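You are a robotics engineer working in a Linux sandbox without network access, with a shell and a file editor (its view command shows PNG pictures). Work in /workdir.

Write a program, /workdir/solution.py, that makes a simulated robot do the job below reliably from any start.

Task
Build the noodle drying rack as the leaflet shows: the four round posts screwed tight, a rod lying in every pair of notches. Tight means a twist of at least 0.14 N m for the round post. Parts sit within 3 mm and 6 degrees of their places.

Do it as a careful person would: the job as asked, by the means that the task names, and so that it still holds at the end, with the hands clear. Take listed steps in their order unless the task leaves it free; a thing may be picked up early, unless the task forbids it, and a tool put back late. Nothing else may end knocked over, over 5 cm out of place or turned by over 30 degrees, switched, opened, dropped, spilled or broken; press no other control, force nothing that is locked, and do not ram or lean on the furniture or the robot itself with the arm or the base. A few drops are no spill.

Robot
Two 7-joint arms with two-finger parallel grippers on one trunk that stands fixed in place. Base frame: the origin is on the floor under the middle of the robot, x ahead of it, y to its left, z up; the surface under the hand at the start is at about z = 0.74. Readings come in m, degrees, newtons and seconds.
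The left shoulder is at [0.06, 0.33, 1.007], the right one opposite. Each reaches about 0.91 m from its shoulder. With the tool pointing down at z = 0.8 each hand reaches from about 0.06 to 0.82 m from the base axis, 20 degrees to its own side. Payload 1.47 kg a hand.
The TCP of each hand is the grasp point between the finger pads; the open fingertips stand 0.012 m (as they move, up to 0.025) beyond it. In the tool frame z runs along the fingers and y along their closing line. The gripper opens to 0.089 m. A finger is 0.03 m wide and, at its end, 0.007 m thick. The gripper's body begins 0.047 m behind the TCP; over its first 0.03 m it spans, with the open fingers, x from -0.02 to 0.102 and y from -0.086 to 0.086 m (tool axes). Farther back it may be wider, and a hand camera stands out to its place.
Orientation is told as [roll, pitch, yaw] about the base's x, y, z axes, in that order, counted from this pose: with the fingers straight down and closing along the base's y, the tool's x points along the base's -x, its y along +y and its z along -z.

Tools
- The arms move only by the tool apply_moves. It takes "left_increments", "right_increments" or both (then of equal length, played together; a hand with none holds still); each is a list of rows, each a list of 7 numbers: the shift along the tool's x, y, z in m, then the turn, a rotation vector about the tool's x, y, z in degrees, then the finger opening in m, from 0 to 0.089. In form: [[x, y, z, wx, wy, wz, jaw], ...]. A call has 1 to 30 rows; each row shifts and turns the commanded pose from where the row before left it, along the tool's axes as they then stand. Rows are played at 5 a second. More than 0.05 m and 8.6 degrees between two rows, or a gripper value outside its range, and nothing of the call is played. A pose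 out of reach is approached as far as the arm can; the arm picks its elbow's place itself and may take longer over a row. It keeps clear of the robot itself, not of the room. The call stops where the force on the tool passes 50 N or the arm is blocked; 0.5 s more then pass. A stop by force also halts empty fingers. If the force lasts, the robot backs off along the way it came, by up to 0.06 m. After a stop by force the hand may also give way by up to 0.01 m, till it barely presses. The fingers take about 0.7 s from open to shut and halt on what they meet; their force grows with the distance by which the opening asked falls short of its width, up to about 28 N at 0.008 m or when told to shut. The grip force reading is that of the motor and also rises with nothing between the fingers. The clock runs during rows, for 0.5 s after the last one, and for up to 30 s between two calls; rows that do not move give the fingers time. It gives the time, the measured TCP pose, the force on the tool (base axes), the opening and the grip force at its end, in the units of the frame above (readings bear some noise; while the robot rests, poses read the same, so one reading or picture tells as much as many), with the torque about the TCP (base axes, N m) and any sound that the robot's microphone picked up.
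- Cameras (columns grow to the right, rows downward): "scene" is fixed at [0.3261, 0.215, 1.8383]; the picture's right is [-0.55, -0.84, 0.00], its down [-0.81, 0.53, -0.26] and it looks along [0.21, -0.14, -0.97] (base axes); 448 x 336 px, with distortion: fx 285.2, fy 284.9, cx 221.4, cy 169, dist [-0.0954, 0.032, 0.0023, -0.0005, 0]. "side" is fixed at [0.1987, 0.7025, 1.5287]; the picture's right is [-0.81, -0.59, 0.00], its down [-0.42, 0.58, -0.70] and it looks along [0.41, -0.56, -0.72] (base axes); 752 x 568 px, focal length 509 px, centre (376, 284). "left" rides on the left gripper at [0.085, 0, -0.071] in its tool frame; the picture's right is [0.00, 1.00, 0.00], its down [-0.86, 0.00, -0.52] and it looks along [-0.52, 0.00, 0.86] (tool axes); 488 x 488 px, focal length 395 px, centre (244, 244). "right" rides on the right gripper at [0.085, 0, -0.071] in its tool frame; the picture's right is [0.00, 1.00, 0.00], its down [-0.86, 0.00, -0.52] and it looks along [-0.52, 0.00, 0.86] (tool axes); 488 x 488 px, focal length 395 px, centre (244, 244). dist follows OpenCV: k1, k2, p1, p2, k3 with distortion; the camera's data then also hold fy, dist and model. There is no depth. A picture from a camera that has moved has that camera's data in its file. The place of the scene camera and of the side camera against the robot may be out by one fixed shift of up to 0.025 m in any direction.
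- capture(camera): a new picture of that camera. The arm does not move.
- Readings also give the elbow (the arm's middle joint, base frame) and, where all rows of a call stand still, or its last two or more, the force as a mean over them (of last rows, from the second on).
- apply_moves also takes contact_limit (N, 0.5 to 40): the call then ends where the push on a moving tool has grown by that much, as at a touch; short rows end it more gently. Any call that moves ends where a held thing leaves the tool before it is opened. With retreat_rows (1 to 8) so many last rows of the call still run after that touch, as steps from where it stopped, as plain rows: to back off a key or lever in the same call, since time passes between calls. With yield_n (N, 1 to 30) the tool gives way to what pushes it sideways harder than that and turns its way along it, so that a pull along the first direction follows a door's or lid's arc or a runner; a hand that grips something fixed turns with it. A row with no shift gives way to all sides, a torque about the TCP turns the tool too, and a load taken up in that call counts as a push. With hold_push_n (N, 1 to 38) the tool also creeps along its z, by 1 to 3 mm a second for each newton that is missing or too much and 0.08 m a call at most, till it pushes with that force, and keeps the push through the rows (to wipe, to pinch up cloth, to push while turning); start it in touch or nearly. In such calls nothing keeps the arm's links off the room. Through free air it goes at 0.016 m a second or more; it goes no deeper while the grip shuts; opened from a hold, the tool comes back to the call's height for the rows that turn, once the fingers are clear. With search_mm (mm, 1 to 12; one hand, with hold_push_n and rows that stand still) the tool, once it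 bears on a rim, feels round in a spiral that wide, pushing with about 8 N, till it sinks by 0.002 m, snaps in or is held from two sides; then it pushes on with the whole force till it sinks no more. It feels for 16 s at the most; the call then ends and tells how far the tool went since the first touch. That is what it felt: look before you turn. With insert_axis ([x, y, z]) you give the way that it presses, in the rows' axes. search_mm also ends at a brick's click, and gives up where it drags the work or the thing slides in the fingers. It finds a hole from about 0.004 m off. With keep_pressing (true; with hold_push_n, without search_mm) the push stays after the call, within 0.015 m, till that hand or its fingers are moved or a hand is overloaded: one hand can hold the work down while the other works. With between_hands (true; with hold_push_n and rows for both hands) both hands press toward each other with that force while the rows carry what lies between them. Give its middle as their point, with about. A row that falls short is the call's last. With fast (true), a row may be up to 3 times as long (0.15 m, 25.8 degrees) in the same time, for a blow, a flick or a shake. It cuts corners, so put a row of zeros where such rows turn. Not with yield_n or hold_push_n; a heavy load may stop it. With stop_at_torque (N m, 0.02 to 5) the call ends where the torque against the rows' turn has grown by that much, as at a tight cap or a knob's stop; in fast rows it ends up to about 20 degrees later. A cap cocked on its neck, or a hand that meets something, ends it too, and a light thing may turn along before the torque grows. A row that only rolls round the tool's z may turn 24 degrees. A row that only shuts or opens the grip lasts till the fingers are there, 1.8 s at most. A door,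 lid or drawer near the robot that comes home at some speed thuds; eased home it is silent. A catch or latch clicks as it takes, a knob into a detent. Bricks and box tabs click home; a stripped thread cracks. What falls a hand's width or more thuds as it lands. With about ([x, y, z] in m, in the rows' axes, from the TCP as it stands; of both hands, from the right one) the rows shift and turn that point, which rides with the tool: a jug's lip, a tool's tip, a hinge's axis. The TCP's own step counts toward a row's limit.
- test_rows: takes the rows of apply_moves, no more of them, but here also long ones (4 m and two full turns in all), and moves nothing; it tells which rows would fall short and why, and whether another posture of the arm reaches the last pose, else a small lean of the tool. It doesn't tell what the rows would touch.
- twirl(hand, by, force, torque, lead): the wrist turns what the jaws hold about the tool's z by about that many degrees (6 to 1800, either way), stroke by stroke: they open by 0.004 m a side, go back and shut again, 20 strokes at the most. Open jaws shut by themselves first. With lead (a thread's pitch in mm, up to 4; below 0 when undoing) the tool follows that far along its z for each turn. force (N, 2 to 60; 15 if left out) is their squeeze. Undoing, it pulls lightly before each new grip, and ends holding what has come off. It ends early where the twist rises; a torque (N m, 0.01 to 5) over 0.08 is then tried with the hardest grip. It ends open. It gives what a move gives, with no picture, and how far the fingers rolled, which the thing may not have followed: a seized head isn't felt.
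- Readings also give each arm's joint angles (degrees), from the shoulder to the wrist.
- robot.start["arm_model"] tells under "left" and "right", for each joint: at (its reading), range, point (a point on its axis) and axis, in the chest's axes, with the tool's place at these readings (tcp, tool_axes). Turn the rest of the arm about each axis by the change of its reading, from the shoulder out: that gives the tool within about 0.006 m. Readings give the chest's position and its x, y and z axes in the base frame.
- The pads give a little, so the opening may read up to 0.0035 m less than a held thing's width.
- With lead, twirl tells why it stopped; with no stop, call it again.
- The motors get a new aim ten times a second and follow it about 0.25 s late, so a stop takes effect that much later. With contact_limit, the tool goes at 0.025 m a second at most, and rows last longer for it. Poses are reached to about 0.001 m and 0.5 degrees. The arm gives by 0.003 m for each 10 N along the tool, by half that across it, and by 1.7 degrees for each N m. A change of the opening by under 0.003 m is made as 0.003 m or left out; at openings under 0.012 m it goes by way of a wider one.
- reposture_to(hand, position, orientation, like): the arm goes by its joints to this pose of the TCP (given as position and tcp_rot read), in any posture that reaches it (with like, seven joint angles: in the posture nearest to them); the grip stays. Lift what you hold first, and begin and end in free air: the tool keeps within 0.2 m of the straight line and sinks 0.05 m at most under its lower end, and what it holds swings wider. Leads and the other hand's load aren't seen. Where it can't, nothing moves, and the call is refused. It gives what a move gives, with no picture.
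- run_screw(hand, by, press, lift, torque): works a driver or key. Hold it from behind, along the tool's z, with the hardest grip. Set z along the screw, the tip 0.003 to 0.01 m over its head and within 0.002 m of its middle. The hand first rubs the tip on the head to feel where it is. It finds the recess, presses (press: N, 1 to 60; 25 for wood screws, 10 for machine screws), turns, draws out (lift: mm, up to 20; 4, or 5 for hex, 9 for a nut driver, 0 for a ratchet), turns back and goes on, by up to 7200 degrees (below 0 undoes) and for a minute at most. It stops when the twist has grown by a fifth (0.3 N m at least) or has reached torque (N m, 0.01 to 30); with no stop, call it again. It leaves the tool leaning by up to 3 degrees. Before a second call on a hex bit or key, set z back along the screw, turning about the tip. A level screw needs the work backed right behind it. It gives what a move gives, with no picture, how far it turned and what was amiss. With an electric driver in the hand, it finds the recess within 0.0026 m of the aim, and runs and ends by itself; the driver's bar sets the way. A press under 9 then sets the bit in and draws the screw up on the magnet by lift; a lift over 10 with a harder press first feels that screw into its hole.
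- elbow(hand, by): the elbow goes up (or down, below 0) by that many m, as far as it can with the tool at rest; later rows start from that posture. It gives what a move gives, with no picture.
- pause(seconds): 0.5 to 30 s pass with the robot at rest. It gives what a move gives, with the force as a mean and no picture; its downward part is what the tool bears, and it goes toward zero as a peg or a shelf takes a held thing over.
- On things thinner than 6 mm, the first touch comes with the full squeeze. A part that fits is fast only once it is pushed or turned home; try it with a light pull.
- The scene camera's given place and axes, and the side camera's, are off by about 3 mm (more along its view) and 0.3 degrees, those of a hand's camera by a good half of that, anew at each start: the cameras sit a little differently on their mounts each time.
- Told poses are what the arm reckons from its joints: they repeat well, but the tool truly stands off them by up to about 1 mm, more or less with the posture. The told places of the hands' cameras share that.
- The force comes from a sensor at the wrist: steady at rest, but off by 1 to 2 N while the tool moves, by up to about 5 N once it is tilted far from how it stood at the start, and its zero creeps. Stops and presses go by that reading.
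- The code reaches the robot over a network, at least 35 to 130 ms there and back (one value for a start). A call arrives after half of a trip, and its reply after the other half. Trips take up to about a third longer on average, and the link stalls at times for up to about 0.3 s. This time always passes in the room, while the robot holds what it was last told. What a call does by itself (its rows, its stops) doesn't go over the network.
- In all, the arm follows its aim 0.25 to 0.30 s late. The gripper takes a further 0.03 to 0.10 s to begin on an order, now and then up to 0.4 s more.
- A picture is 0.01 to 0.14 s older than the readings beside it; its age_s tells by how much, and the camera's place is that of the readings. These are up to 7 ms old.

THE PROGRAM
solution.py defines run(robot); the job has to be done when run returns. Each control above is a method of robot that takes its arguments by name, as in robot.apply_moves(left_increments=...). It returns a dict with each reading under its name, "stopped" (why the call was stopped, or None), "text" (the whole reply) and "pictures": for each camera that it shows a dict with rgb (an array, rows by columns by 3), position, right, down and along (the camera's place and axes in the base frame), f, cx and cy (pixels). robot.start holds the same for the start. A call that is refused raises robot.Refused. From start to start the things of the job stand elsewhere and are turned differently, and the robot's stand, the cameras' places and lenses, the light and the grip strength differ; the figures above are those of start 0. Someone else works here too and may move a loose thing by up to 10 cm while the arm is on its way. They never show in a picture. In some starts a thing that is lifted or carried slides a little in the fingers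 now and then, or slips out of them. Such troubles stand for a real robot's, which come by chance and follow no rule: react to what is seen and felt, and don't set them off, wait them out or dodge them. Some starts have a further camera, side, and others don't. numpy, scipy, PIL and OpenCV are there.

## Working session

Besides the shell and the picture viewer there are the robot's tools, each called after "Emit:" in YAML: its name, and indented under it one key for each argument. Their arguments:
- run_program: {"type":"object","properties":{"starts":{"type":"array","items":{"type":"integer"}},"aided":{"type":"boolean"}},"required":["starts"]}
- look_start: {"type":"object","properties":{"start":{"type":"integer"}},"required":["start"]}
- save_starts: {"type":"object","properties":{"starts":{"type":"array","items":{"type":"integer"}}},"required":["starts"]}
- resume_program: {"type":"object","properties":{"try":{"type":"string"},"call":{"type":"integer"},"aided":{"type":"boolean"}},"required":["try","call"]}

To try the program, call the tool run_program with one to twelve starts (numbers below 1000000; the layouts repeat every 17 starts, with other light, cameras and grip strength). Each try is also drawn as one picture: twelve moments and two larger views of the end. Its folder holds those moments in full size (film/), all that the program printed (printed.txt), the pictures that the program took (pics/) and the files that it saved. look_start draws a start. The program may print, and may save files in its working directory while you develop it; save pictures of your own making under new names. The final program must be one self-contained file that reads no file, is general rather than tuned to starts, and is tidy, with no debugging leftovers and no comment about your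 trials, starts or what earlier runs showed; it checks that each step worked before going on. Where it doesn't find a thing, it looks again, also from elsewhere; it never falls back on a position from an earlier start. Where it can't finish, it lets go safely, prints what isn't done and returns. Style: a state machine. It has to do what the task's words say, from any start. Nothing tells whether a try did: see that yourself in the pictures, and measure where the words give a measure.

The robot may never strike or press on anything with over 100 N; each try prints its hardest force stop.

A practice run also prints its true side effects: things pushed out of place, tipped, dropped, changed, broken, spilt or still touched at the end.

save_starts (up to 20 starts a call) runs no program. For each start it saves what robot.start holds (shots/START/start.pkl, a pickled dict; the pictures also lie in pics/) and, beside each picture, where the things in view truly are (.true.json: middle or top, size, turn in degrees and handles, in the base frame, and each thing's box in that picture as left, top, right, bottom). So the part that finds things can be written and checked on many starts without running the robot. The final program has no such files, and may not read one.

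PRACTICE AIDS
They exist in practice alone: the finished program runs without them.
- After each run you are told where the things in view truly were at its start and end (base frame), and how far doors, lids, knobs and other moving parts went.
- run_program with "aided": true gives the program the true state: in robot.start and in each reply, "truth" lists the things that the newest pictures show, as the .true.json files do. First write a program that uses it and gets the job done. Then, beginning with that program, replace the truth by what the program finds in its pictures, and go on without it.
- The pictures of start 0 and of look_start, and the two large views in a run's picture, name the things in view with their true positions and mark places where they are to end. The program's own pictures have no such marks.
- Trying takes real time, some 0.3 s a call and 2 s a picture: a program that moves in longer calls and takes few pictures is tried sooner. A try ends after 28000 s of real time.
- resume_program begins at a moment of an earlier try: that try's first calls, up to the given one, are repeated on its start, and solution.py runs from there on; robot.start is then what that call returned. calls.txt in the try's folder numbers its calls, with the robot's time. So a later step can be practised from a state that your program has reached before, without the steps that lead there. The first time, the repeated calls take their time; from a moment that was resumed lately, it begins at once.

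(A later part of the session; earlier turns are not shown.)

```bash
cd /workdir && sed -n 255,302p src/e_scene.py; cat src/c_vision.py src/c2_search.py
```

```text
                part = Part(slot.shape, self.target(slot))
                if self.locate(part, views, 0.0015, 0.7, GOOD_FIT + 0.05) and np.isfinite(self.misplacement(slot, part)):
                    slot.fill(part)
        on_rack = sorted({BASE_TOP + slot.place[2, 3] + 0.022 for slot in self.slots if slot.part and slot.shape is RAIL})
        stages = (([TRAY - 0.001], lambda shape: RESTS[shape][:1], 3),
                  ([TRAY - 0.004, BASE_TOP] + on_rack, RESTS.get, 3),
                  ([TRAY - 0.003, BASE_TOP], leaning_rests, 1))
        for (floors, rests, tries), shape in itertools.product(stages, STOCK):
            if self.missing(shape) > 0:
                self.find_loose(views, shape, floors, rests(shape), tries)

    def covered(self, slot):
        """Whether other parts of the rack rest on the slot's part or hide it."""
        return any(slot in other.supports or other.shape is slot.shape is ROD and other.step > slot.step
                   for other in self.slots if other.part)

    def review(self, views):
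        """Measures the topmost parts of the rack and notes which of them are gone, unseated or shifted."""
        for slot in reversed(self.slots):
            if not slot.part or self.covered(slot):
                continue
            part, before, slot.correction = slot.part, slot.part.pose, None
            if not self.locate(part, views, 0.0015, 0.7, FAIR_FIT):
                print(f"{slot}: not seen there")
                slot.fill(None)
            elif np.isinf(self.misplacement(slot, part)) and not slot.tight:
                print(f"{slot}: not seated")
                slot.fill(None)
                self.loose.append(part)
            elif TOLERANCE[slot.shape] < self.misplacement(slot, part) < np.inf and slot.corrections < MAX_CORRECTIONS:
                slot.correction = self.way_home(slot)
            elif slot.shape in STANDING:
                part.pose = before

    def occupants(self, slot):
        """The loose parts that lie where the slot's part belongs."""
        return [part for part in self.loose if overlap(part, Part(slot.shape, self.target(slot))) > -0.002]

    def note_holders(self):
        """Remembers the cups, pegs and cradles that the parts rest in at the start."""
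        for part in self.loose:
            if part.shape in (SQUARE_POST, ROUND_POST) and part.pose[2, 2] > 0.98:
                radius = 0.013 if part.shape is SQUARE_POST else 0.005
                self.holders = np.vstack([self.holders, [*part.pose[:2, 3], TRAY + 0.004, radius]])
            elif part.shape is ROD and part.pose[2, 3] > TRAY + 0.011:
                cradles = carried(part.pose, [(0, 0, -0.11), (0, 0, 0.11)]) - 0.008 * Z
                self.holders = np.vstack([self.holders, np.column_stack([cradles, (0.011, 0.011)])])


# ---------------------------------------------------------------- measuring in pictures

FAINT_EDGE = 0.03       # change of brightness per pixel, as a share of the brightness
TABLE_TONE = np.array([1.255, 1.0, 0.715])
Fit = namedtuple("Fit", "motion score seen mount")


def edge_field(image):
    """Colour gradients as a doubled-angle vector field, so that an edge's sign does not matter."""
    gx, gy = (cv2.Sobel(image, cv2.CV_32F, *order, scale=0.125) for order in ((1, 0), (0, 1)))
    return np.dstack([(gx * gx - gy * gy).mean(2), (2 * gx * gy).mean(2)])


def material(colour):
    """Which colours are those of plain wood, and which those of the red-brown rails."""
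    red, green, blue = np.moveaxis(colour + 1.0, -1, 0)
    warmth, redness = (red - blue) / (red + blue), (red - green) / (red + green)
    warm = (warmth > 0.12) & (redness > 0.24 * warmth)
    return warm & (redness <= 0.56 * warmth), warm & (redness > 0.56 * warmth)


def white_balance(pictures):
    """Gains that give the table top, the commonest warm colour, its usual tone."""
    colours = np.concatenate([picture["rgb"][:280:4, ::4].reshape(-1, 3) for picture in pictures]) + 1.0
    ratios = colours / colours[:, 1:2]
    warmth = ratios[:, 0] / ratios[:, 2]
    return TABLE_TONE / np.median(ratios[warmth > np.median(warmth) * 0.9], 0)


def saturated(squared_contrast, faint=FAINT_EDGE):
    squared_contrast = np.maximum(squared_contrast, 0.0)
    return squared_contrast / (squared_contrast + faint ** 2)


def sampled(image, pixels):
    pixels = pixels.astype(np.float32)
    return cv2.remap(image, pixels[..., 0], pixels[..., 1], cv2.INTER_LINEAR, borderMode=cv2.BORDER_REPLICATE)


class View:
    """A hand camera's picture, with its place and with what the hand itself hides."""

    def __init__(self, picture, in_hand, camera, mount, balance):
        axes = np.column_stack([picture["right"], picture["down"], picture["along"]])
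        self.pose = pose(picture["position"], Rotation.from_matrix(axes).as_matrix()) @ mount
        self.focal, self.centre = picture["f"], np.array([picture["cx"], picture["cy"]]) - 0.5
        self.colour = (picture["rgb"] * balance).astype(np.float32)
        self.in_hand, self.camera = in_hand, camera
        doubled = cv2.resize(self.colour, None, fx=2, fy=2, interpolation=cv2.INTER_CUBIC)
        self.field = 4 * edge_field(cv2.GaussianBlur(doubled, (0, 0), 1.3))
        self.light = cv2.GaussianBlur(self.colour.mean(2), (0, 0), 3) + 20

    def project(self, points):
        local = carried(inverse(self.pose), points)
        return self.centre + self.focal * local[..., :2] / np.maximum(local[..., 2:], 1e-3)

    def covers(self, pixels, border=4):
        return np.all((pixels > border) & (pixels < np.array(self.light.shape[::-1]) - 1 - border), -1)

    def unhidden(self, points, parts, margin):
        free = np.ones(len(points), bool)
        for part in parts:
            frame = inverse(part.pose)
            free[free] = ~part.shape.hides(carried(frame, self.pose[:3, 3]), carried(frame, points[free]), margin)
        return free

    def silhouette(self, parts):
        """A mask of the pixels that show `parts`, with their rims."""
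        mask = np.zeros(self.light.shape, np.uint8)
        for part in parts:
            balls = part.balls()
            depths = carried(inverse(self.pose), balls[:, :3])[:, 2]
            for pixel, radius, depth in zip(self.project(balls[:, :3]), balls[:, 3], depths):
                if depth > 0.05:
                    cv2.circle(mask, np.rint(pixel).astype(int).tolist(), int(self.focal * (radius + 0.002) / depth + 1.5), 1, -1)
        return mask

    def outline(self, parts, others):
        """Visible edge points of `parts` in the room, and the edges' normals in the picture."""
        points, directions = [], []
        for part in parts:
            local, along = part.shape.outline(carried(inverse(part.pose), self.pose[:3, 3]))
            points.append(carried(part.pose, local))
            directions.append(along @ part.pose[:3, :3].T)
        points, directions = np.concatenate(points), np.concatenate(directions)
        run = self.project(points + 1e-3 * directions) - self.project(points)
        keep = self.covers(self.project(points)) & (length(run) > 0.15)
        keep[keep] = self.unhidden(points[keep], parts, -0.0003)
        keep[keep] = self.unhidden(points[keep], self.in_hand, 0.002)
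        keep[keep] = self.unhidden(points[keep], others, 0.0002)
        return points[keep], unit(run[keep]) @ np.array([[0.0, 1.0], [-1.0, 0.0]])

    def contrast(self, pixels, normals, offsets):
        """Squared contrast of edges along `normals`, at `offsets` pixels from `pixels`."""
        field = sampled(self.field, 2 * (pixels[:, None] + offsets[:, None] * normals[:, None]) + 0.5)
        nx, ny = normals.T[..., None]
        return (field[..., 0] * (nx * nx - ny * ny) + field[..., 1] * 2 * nx * ny) / sampled(self.light, pixels[:, None]) ** 2


def small_motion(values, frame):
    """A shift (m) and a turn (degrees) along the axes of `frame` and about its origin."""
    return frame @ pose(values[:3], turn(values[3:6])) @ inverse(frame)


def edge_peaks(contrast, offsets):
    """Strength and exact offset of the local maxima along each row of `contrast`."""
    level = np.sqrt(np.maximum(contrast, 0.0))
    before, after = np.roll(level, 1, 1), np.roll(level, -1, 1)
    is_peak = (level > before) & (level >= after)
    is_peak[:, [0, -1]] = False
    shift = 0.5 * (after - before) / np.maximum(2 * level - before - after, 1e-9)
    return saturated(contrast) * is_peak, offsets + np.clip(shift, -0.5, 0.5) * (offsets[1] - offsets[0])


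def best_guess(strength, offsets, slopes):
    """Of many trial motions, in units of the spread, the one that lays the outline on most edges."""
    random = np.random.default_rng(0)
    best = np.zeros(slopes.shape[1])
    rows = np.arange(len(slopes))[::1 + len(slopes) // 300]
    for scale, blur in ((1.0, 1.6), (0.35, 1.0)):
        width = blur / (offsets[1] - offsets[0])
        reach = np.arange(-int(3 * width), int(3 * width) + 1)
        near = np.max([np.roll(strength[rows], k, 1) * np.exp(-0.5 * (k / width) ** 2) for k in reach], 0)
        trials = best + scale * np.vstack([0 * best, random.normal(size=(3000, len(best)))])
        columns = np.rint((trials @ slopes[rows].T - offsets[0]) / (offsets[1] - offsets[0])).astype(int)
        merit = near[np.arange(len(rows)), np.clip(columns, 0, len(offsets) - 1)].mean(1)
        best = trials[np.argmax(merit - 0.004 * np.sum(trials ** 2, 1))]
    return best


def fit(parts, views, others, frame, spread, within=np.inf, mount_spread=None):
    """The rigid motion of `parts` that best lays their outlines on the edges in `views`.

    `spread` gives the expected shifts and turns along the axes of `frame`; only edges `within` that distance
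    of its origin count.  With `mount_spread` the camera's place on the hand is fitted as well.
    """
    spread = np.concatenate([spread, np.zeros(6) if mount_spread is None else mount_spread])
    free = np.flatnonzero(spread)
    state = np.zeros(len(free))

    def motions(values):
        full = np.zeros(12)
        full[free] = values * spread[free]
        return small_motion(full[:6], frame), small_motion(full[6:], np.eye(4))

    def pixels_at(values, view, points):
        motion, mount = motions(values)
        return view.project(carried(view.pose @ inverse(view.pose @ mount) @ motion, points))

    score, seen = 0.0, 0
    for searching in (True, False, False):
        motion = motions(state)[0]
        moved = [Part(part.shape, motion @ part.pose) for part in parts]
        samples = []
        for view in views:
            points, normals = view.outline(moved, others)
            points = carried(inverse(motion), points)
            close = length(points - frame[:3, 3]) < within
            if close.sum() >= 8:
                points, normals = points[close], normals[close]
                pixels = pixels_at(state, view, points)
                slopes = [np.sum((pixels_at(state + 0.01 * step, view, points) - pixels) * normals, 1) / 0.01
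                          for step in np.eye(len(free))]
                samples.append((view, pixels, normals, np.column_stack(slopes)))
        if not samples:
            return Fit(np.eye(4), 0.0, 0, np.eye(4))
        slopes = np.concatenate([sample[3] for sample in samples])
        span = np.clip(np.ceil(2.5 * length(slopes).max()), 6, 60) if searching else 6
        offsets = np.arange(-span, span + 0.1, 0.5)
        strength, place = edge_peaks(np.concatenate([view.contrast(pixels, normals, offsets)
                                                     for view, pixels, normals, _ in samples]), offsets)
        change = best_guess(strength, offsets, slopes) if searching else np.zeros(len(free))
        rows = np.arange(len(slopes))
        for tolerance in (2.0, 1.5, 1.2, 1.0, 0.8, 0.8):
            support = strength * np.exp(-0.5 * ((place - (slopes @ change)[:, None]) / tolerance) ** 2)
            choice = support.argmax(1)
            weight = support[rows, choice]
            weighted = slopes.T * weight / 1.5 ** 2
            change = np.linalg.solve(weighted @ slopes + np.eye(len(free)), weighted @ place[rows, choice] - state)
        state, score, seen = state + change, weight.mean(), len(rows)
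    motion, mount = motions(state)
    return Fit(motion, score, seen, mount)


# ---------------------------------------------------------------- searching the table

CELL = 0.002
FEATURES = ("upright", "wood", "red wood")
LYING = np.array([[0.0, 0.0, 1.0], [0.0, -1.0, 0.0], [1.0, 0.0, 0.0]])     # z along the table, x up

# How a part can rest: its axes, the height of its origin over what carries it, and the headings to try.
Rest = namedtuple("Rest", "rotation height headings")
STANDING = {SQUARE_POST: Rest(np.eye(3), TENON, range(0, 90, 10)), ROUND_POST: Rest(np.eye(3), 0.0, [0])}
RESTS = {BASE: [Rest(np.eye(3), BASE_TOP - TABLE, np.arange(0, 180, 1.5))],
         SQUARE_POST: [STANDING[SQUARE_POST], Rest(LYING, 0.011, range(0, 360, 4))],
         ROUND_POST: [STANDING[ROUND_POST], Rest(LYING, 0.011, range(0, 360, 4))],
         RAIL: [Rest(LYING, 0.0, range(0, 180, 3)), Rest(LYING @ turn(Z, 90), 0.011, range(0, 360, 3)),
                Rest(LYING @ turn(Z, 180), 0.025, range(0, 180, 3))],
         ROD: [Rest(LYING, 0.012, np.arange(0, 180, 1.5))]}


def leaning_rests(shape):
    """The ways in which a part can lie with one end propped up on something."""
    span = np.ptp(shape.balls[:, 2])
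    lifts = np.arange(0.018, 0.47 * span, 0.018)
    for rest, lift in itertools.product(RESTS[shape], [*lifts, *-lifts] if shape in STANDING else lifts):
        if rest is not STANDING.get(shape):
            rotation = turn(Y, np.degrees(np.arcsin(lift / span))) @ rest.rotation
            yield Rest(rotation, -np.min(shape.edges[:, 0] @ rotation[2]), np.arange(0, 360, rest.headings[1]))


def spread_out(items, count):
    return items[np.linspace(0, len(items) - 1, count).astype(int)]


def mean_at(maps, offsets):
    """For every cell, the mean of the maps' values at their offsets from that cell."""
    total = np.zeros_like(maps[0])
    rows, columns = total.shape
    for values, (i, j) in zip(maps, np.rint(offsets[:, :2] / CELL).astype(int)):
        source = values[max(i, 0):rows + min(i, 0), max(j, 0):columns + min(j, 0)]
        total[max(-i, 0):rows - max(i, 0), max(-j, 0):columns - max(j, 0)] += source
    return total / len(maps)


class Survey:
    """Several views laid onto level planes, to look for resting parts where none of the `known` ones is."""

    grid = np.dstack(np.meshgrid(np.arange(0.24, 0.96, CELL), np.arange(-0.76, 0.76, CELL), indexing="ij"))

    def __init__(self, views, known=()):
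        self.views = views
        self.unexplained = [1 - view.silhouette(known) for view in views]
        self.levels, self.maps = {}, {}

    def layers(self, height):
        """For each view: the cells it spans, its colours there and where they count."""
        points = np.dstack([self.grid, np.full(self.grid.shape[:2], height)])
        for view, unexplained in zip(self.views, self.unexplained):
            coarse = points[::4, ::4]
            valid = view.covers(view.project(coarse), 6)
            valid[valid] = view.unhidden(coarse[valid], view.in_hand, 0.003)
            if valid.sum() > 20:
                cells = tuple(slice(4 * index.min(), 4 * index.max() + 1) for index in np.nonzero(valid))
                pixels = view.project(points[cells])
                valid = np.kron(valid, np.ones((4, 4), np.uint8))[cells]
                valid = cv2.erode(valid, np.ones((3, 3))) * view.covers(pixels) * sampled(unexplained, pixels)
                yield view, cells, sampled(cv2.GaussianBlur(view.colour, (0, 0), 0.8), pixels), valid

    def colours(self, height):
        total, count = np.zeros((*self.grid.shape[:2], 3)), np.zeros(self.grid.shape[:2])
        for _, cells, colour, valid in self.layers(height):
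            total[cells] += colour * valid[..., None]
            count[cells] += valid
        return total / np.maximum(count, 1)[..., None]

    def evidence(self, level, kind):
        """How well the views agree at a height (cm) on one of the FEATURES or on a level edge's heading."""
        if level not in self.levels:
            total, count = np.zeros((*self.grid.shape[:2], 5), np.float32), np.zeros(self.grid.shape[:2], np.float32)
            for view, cells, colour, valid in self.layers(level / 100):
                field = edge_field(colour) / (cv2.GaussianBlur(colour.mean(2), (0, 0), 2)[..., None] + 20) ** 2
                field = unit(field) * saturated(length(field), 1.5 * FAINT_EDGE)[..., None]
                away = 2 * np.radians(heading(self.grid[cells] - view.pose[:2, 3]))
                upright = field[..., 0] * np.cos(away) - field[..., 1] * np.sin(away)
                total[cells] += np.dstack([upright, *material(colour), field]) * valid[..., None]
                count[cells] += valid
            self.levels[level] = total / (count[..., None] + 0.3)
        if (level, kind) not in self.maps:
            weights = np.eye(5)[FEATURES.index(kind)] if kind in FEATURES else np.array([0, 0, 0, *toward(-2 * kind)[:2]])
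            agreement = np.maximum(self.levels[level] @ weights.astype(np.float32), 0.0)
            self.maps[level, kind] = cv2.GaussianBlur(agreement, (0, 0), 0.7)
        return self.maps[level, kind]

    def support(self, points, kinds, height):
        """For a part's origin over every cell, the mean evidence at its `points`."""
        maps = [self.evidence(round(100 * (height + point[2])), kind) for point, kind in zip(points, kinds)]
        return mean_at(maps, points)

    def candidates(self, shape, rest, floor, count):
        """The likeliest poses of `shape` resting in this way on something at height `floor`."""
        above = rest.rotation.T @ (3.0 * Z + 0.001 * X)
        points, directions = shape.outline(above)
        keep = ~shape.hides(above, points, -0.0003) & (np.abs(directions @ rest.rotation[2]) < 0.5)
        points, directions = points[keep] @ rest.rotation.T, directions[keep] @ rest.rotation.T
        groups = [np.flatnonzero((np.abs(directions[:, 0]) > 0.7) == lengthwise) for lengthwise in (True, False)]
        chosen = np.concatenate([spread_out(group, size) for group, size in zip(groups, (40, 24))])
        corners = np.array(list(itertools.product((-0.011, 0.011), (-0.011, 0.011), np.arange(0.01, POST, 0.02))))
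        inside = spread_out(shape.balls[shape.balls[:, 3] > 0.005, :3], 9) @ rest.rotation.T
        height = floor + rest.height
        best, best_heading = np.zeros((2, *self.grid.shape[:2]), np.float32)
        for angle in rest.headings:
            headings = 15 * (np.rint((heading(directions[chosen]) + angle) / 15).astype(int) % 12)
            total = self.support(points[chosen] @ turn(Z, angle).T, headings, height)
            if rest is STANDING[SQUARE_POST]:
                total = 0.35 * total + self.support(corners @ turn(Z, angle).T, itertools.repeat("upright"), height)
            total *= self.support(inside @ turn(Z, angle).T, itertools.repeat(FEATURES[1 + (shape is RAIL)]), height)
            best_heading[total > best] = angle
            best = np.maximum(best, total)
        peaks = np.argwhere((best == cv2.dilate(best, np.ones((9, 9)))) & (best > 0.08))
        peaks = peaks[np.argsort(-best[tuple(peaks.T)])[:count]]
        return [Part(shape, pose([*self.grid[i, j], height], turn(Z, best_heading[i, j]) @ rest.rotation))
                for i, j in peaks]


def from_one_camera(part, views):
    """The views of the camera that sees more of the part; the two arms never quite agree."""
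    groups = [[view for view in views if view.camera == camera] for camera in ("left", "right")]
    return max(groups, key=lambda group: sum(view.covers(view.project(part.balls()[:, :3])).mean() for view in group))


def has_its_colour(part, views, others):
    """Whether the part's place mostly shows the colour that the part has."""
    right = []
    for view in views:
        balls = part.balls()[part.shape.balls[:, 3] > 0.005]
        points = balls[:, :3] + balls[:, 3:] * unit(view.pose[:3, 3] - balls[:, :3])
        points = points[view.covers(view.project(points))]
        points = points[view.unhidden(points, view.in_hand + others, 0.002)]
        if len(points):
            right.extend(material(sampled(view.colour, view.project(points)[None])[0])[part.shape is RAIL])
    return np.mean(right or [0]) > 0.6


def lowest(part):
    return np.min(part.balls() @ (0, 0, 1, -1))


def overlap(a, b):
    """How deep two parts reach into each other (below zero: the gap between them)."""
    first, second = a.balls(), b.balls()
    return (first[:, 3:] + second[:, 3] - length(first[:, None, :3] - second[:, :3])).max()
```

```bash
cd /workdir && cat build.sh dev/hook.py dev/lg; ls; ls dev; ls runs 2>/dev/null | tail; nproc
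```

```text
#!/bin/bash
cd /workdir
cat src/a_head.py src/b_parts.py src/c_vision.py src/c2_search.py src/d_arm.py src/e_scene.py src/f_plan.py src/g_states.py > final.py
if [ "$1" = final ]; then cp final.py solution.py; else cat final.py dev/hook.py "$@" > solution.py; fi
python3 -m py_compile solution.py && (python3 -m pyflakes final.py 2>/dev/null; wc -l final.py)


# ==== DEV HOOK
import pickle, time, traceback, sys
np.set_printoptions(precision=4, suppress=True, linewidth=200)
LOG = []
class Recorder:
    def __init__(s, robot):
        s.r = robot; s.start = robot.start; s.Refused = robot.Refused; s.calls = []; s.t = 0.0; s.truth = robot.start.get('truth')
        s.first = s.pack(robot.start); s.n = 0
    def pack(s, reply):
        out = {k: v for k, v in reply.items() if k not in ('pictures',)}
        out['pictures'] = {c: {**{k: v for k, v in p.items() if k != 'rgb'}, 'png': cv2.imencode('.png', p['rgb'])[1]} for c, p in (reply.get('pictures') or {}).items()}
        return out
    def __getattr__(s, name):
        def call(**kw):
            s.n += 1
            try:
                reply = getattr(s.r, name)(**kw)
            except s.r.Refused as e:
                s.calls.append((name, kw, str(e))); log('REFUSED', name, e); raise
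            s.calls.append((name, kw, s.pack(reply))); s.t = reply.get('time_s', s.t)
            if reply.get('truth'): s.truth = reply['truth']
            if name == 'apply_moves':
                h = 'left' if 'left_increments' in kw else 'right'
                extra = [l for l in reply['text'].split('\n') if not l.startswith(('left', 'right', 'chest', 'time_s', 'stopped', 'truth')) and l.strip()]
                opts = {k: v for k, v in kw.items() if 'increments' not in k}
                log('   ', h[0], len(kw[h + '_increments']), 'p', reply[h + '_position'], reply[h + '_tcp_rot'], 'F', reply[h + '_ft_force'], 'T', reply[h + '_ft_torque'], 'w', reply[h + '_width'], opts or '', (reply['stopped'] or '')[:90], str(extra)[:300] if extra else '')
            elif name == 'test_rows' and any('short' in k for k in reply): log('    test_rows', reply['text'][:200])
            elif name == 'capture': log('    capture', kw['camera'])
            return reply
        return call
REC = None
def log(*a):
    LOG.append('%4d %7.1f ' % (REC.n, REC.t) + ' '.join(str(x) for x in a))
_print = print
def print(*a):
    log('PRINT', *a); _print('%.0f' % REC.t, *a)
_fit = fit
VERBOSE = [True]
def fit(parts, views, others, frame, spread, *a, **k):
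    f = _fit(parts, views, others, frame, spread, *a, **k)
    if VERBOSE[0]:
        c = frame[:3, 3]
        log('      fit', parts[0].shape.name, len(parts), 'views', len(views), 'score %.2f' % f.score, f.seen, 'at', c, 'd', np.round((carried(f.motion, c) - c) * 1000, 1), np.round(rotation_vector(f.motion[:3, :3]), 1))
    return f
_find_loose = Scene.find_loose
def find_loose(self, views, shape, floors, rests, tries):
    VERBOSE[0] = False; n = len(self.loose); t = time.process_time()
    _find_loose(self, views, shape, floors, rests, tries)
    for p in self.loose[n:]:
        log('      found', p.shape.name, p.middle, 'axis', p.pose[:3, 2], 'x', p.pose[:3, 0], '%.2f' % _fit([p], views, self.others(p), pose(p.middle), [.001] * 3 + [.5] * 3).score)
    log('      searched', shape.name, floors, '%.0fs' % (time.process_time() - t))
    VERBOSE[0] = True
Scene.find_loose = find_loose
def _wrap(name):
    f = getattr(Builder, name)
    def g(self, *a):
        log(name.upper(), self.arm.name, self.slot or '')
        if name == 'approach':
            p = self.plan; log('    plan', p.arm.name, p.part.middle, 'cost %.1f' % p.cost, 'lean', lean_of(p.part.pose @ inverse(p.grip)), lean_of(p.goal @ inverse(p.grip)), 'grip', p.grip[:3, 3], 'detour', self.detour)
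        if STOP(self, name): raise KeyboardInterrupt
        r = f(self, *a)
        if name == 'final_twist': log('    twist %.3f' % r); TW.append(round(float(r), 2))
        return r
    setattr(Builder, name, g)
TW = []
def STOP(self, name): return False
for _n in [s.name.lower() for s in State if s is not State.DONE] + ['final_twist', 'set_aside']: _wrap(_n)
BUILDER = None
def run(robot, dump=True):
    global REC, BUILDER
    REC = Recorder(robot); t = time.time(); c = time.process_time()
    BUILDER = b = Builder(REC)
    try:
        b.run()
    except KeyboardInterrupt:
        pass
    except Exception:
        _print(traceback.format_exc()[-1500:]); log(traceback.format_exc())
    finally:
        _print('sim %.0fs real %.0fs cpu %.0fs calls %d surveys %d halts %d shifts %d twists %s' % (REC.t, time.time() - t, time.process_time() - c, REC.n, b.surveys, b.halts, b.shifts, TW))
        if dump:
            open('log.txt', 'w').write('\n'.join(LOG) + '\n')
            pickle.dump((REC.first, REC.calls), open('calls.pkl', 'wb'))
#!/bin/bash
# lg folder from_call to_call [width]
awk -v a=$2 -v b=$3 '$1+0>=a && $1+0<=b' runs/$1/log.txt | grep -v "    capture" | sed -e 's/ on the base//' -e 's/stopped in row \([0-9]*\) (.* hand): the force on.*/TOUCH \1/' -e 's/stopped in row \([0-9]*\) (.* hand): the torque.*/TORQUE \1/' -e "s/{'contact_limit': \([0-9.]*\)}/cl\1/" -e "s/{'stop_at_torque': \([0-9.]*\)}/st/" -e "s/, 'insert_axis[^}]*}/}/" -e 's/, / /g' -e 's/   */ /g' | cut -c1-${4:-170}
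__pycache__
build.sh
dev
final.py
mont.py
pics
runs
shots
solution.py
src
start0
summ.py
summ.txt
v
e1.py
e10.py
e2.py
e3.py
e4.py
e5.py
e6.py
e7.py
e8.py
e9.py
geo.py
hook.py
j1.py
lg
mounts.pkl
o1.py
p1.py
r1.py
r2.py
r3.py
r4.py
r5.py
reach.py
replay.py
scenes.pkl
show.py
slips.py
src_017
t1.py
t2.py
t3.py
t4.py
t5.py
t6.py
t7.py
t8.py
t9.py
vlib.py
xlib.py
015_start4
015_start5
015_start7
015_start9
016_start0
017_start102
017_start103
017_start107
017_start111
018_start111
2
```

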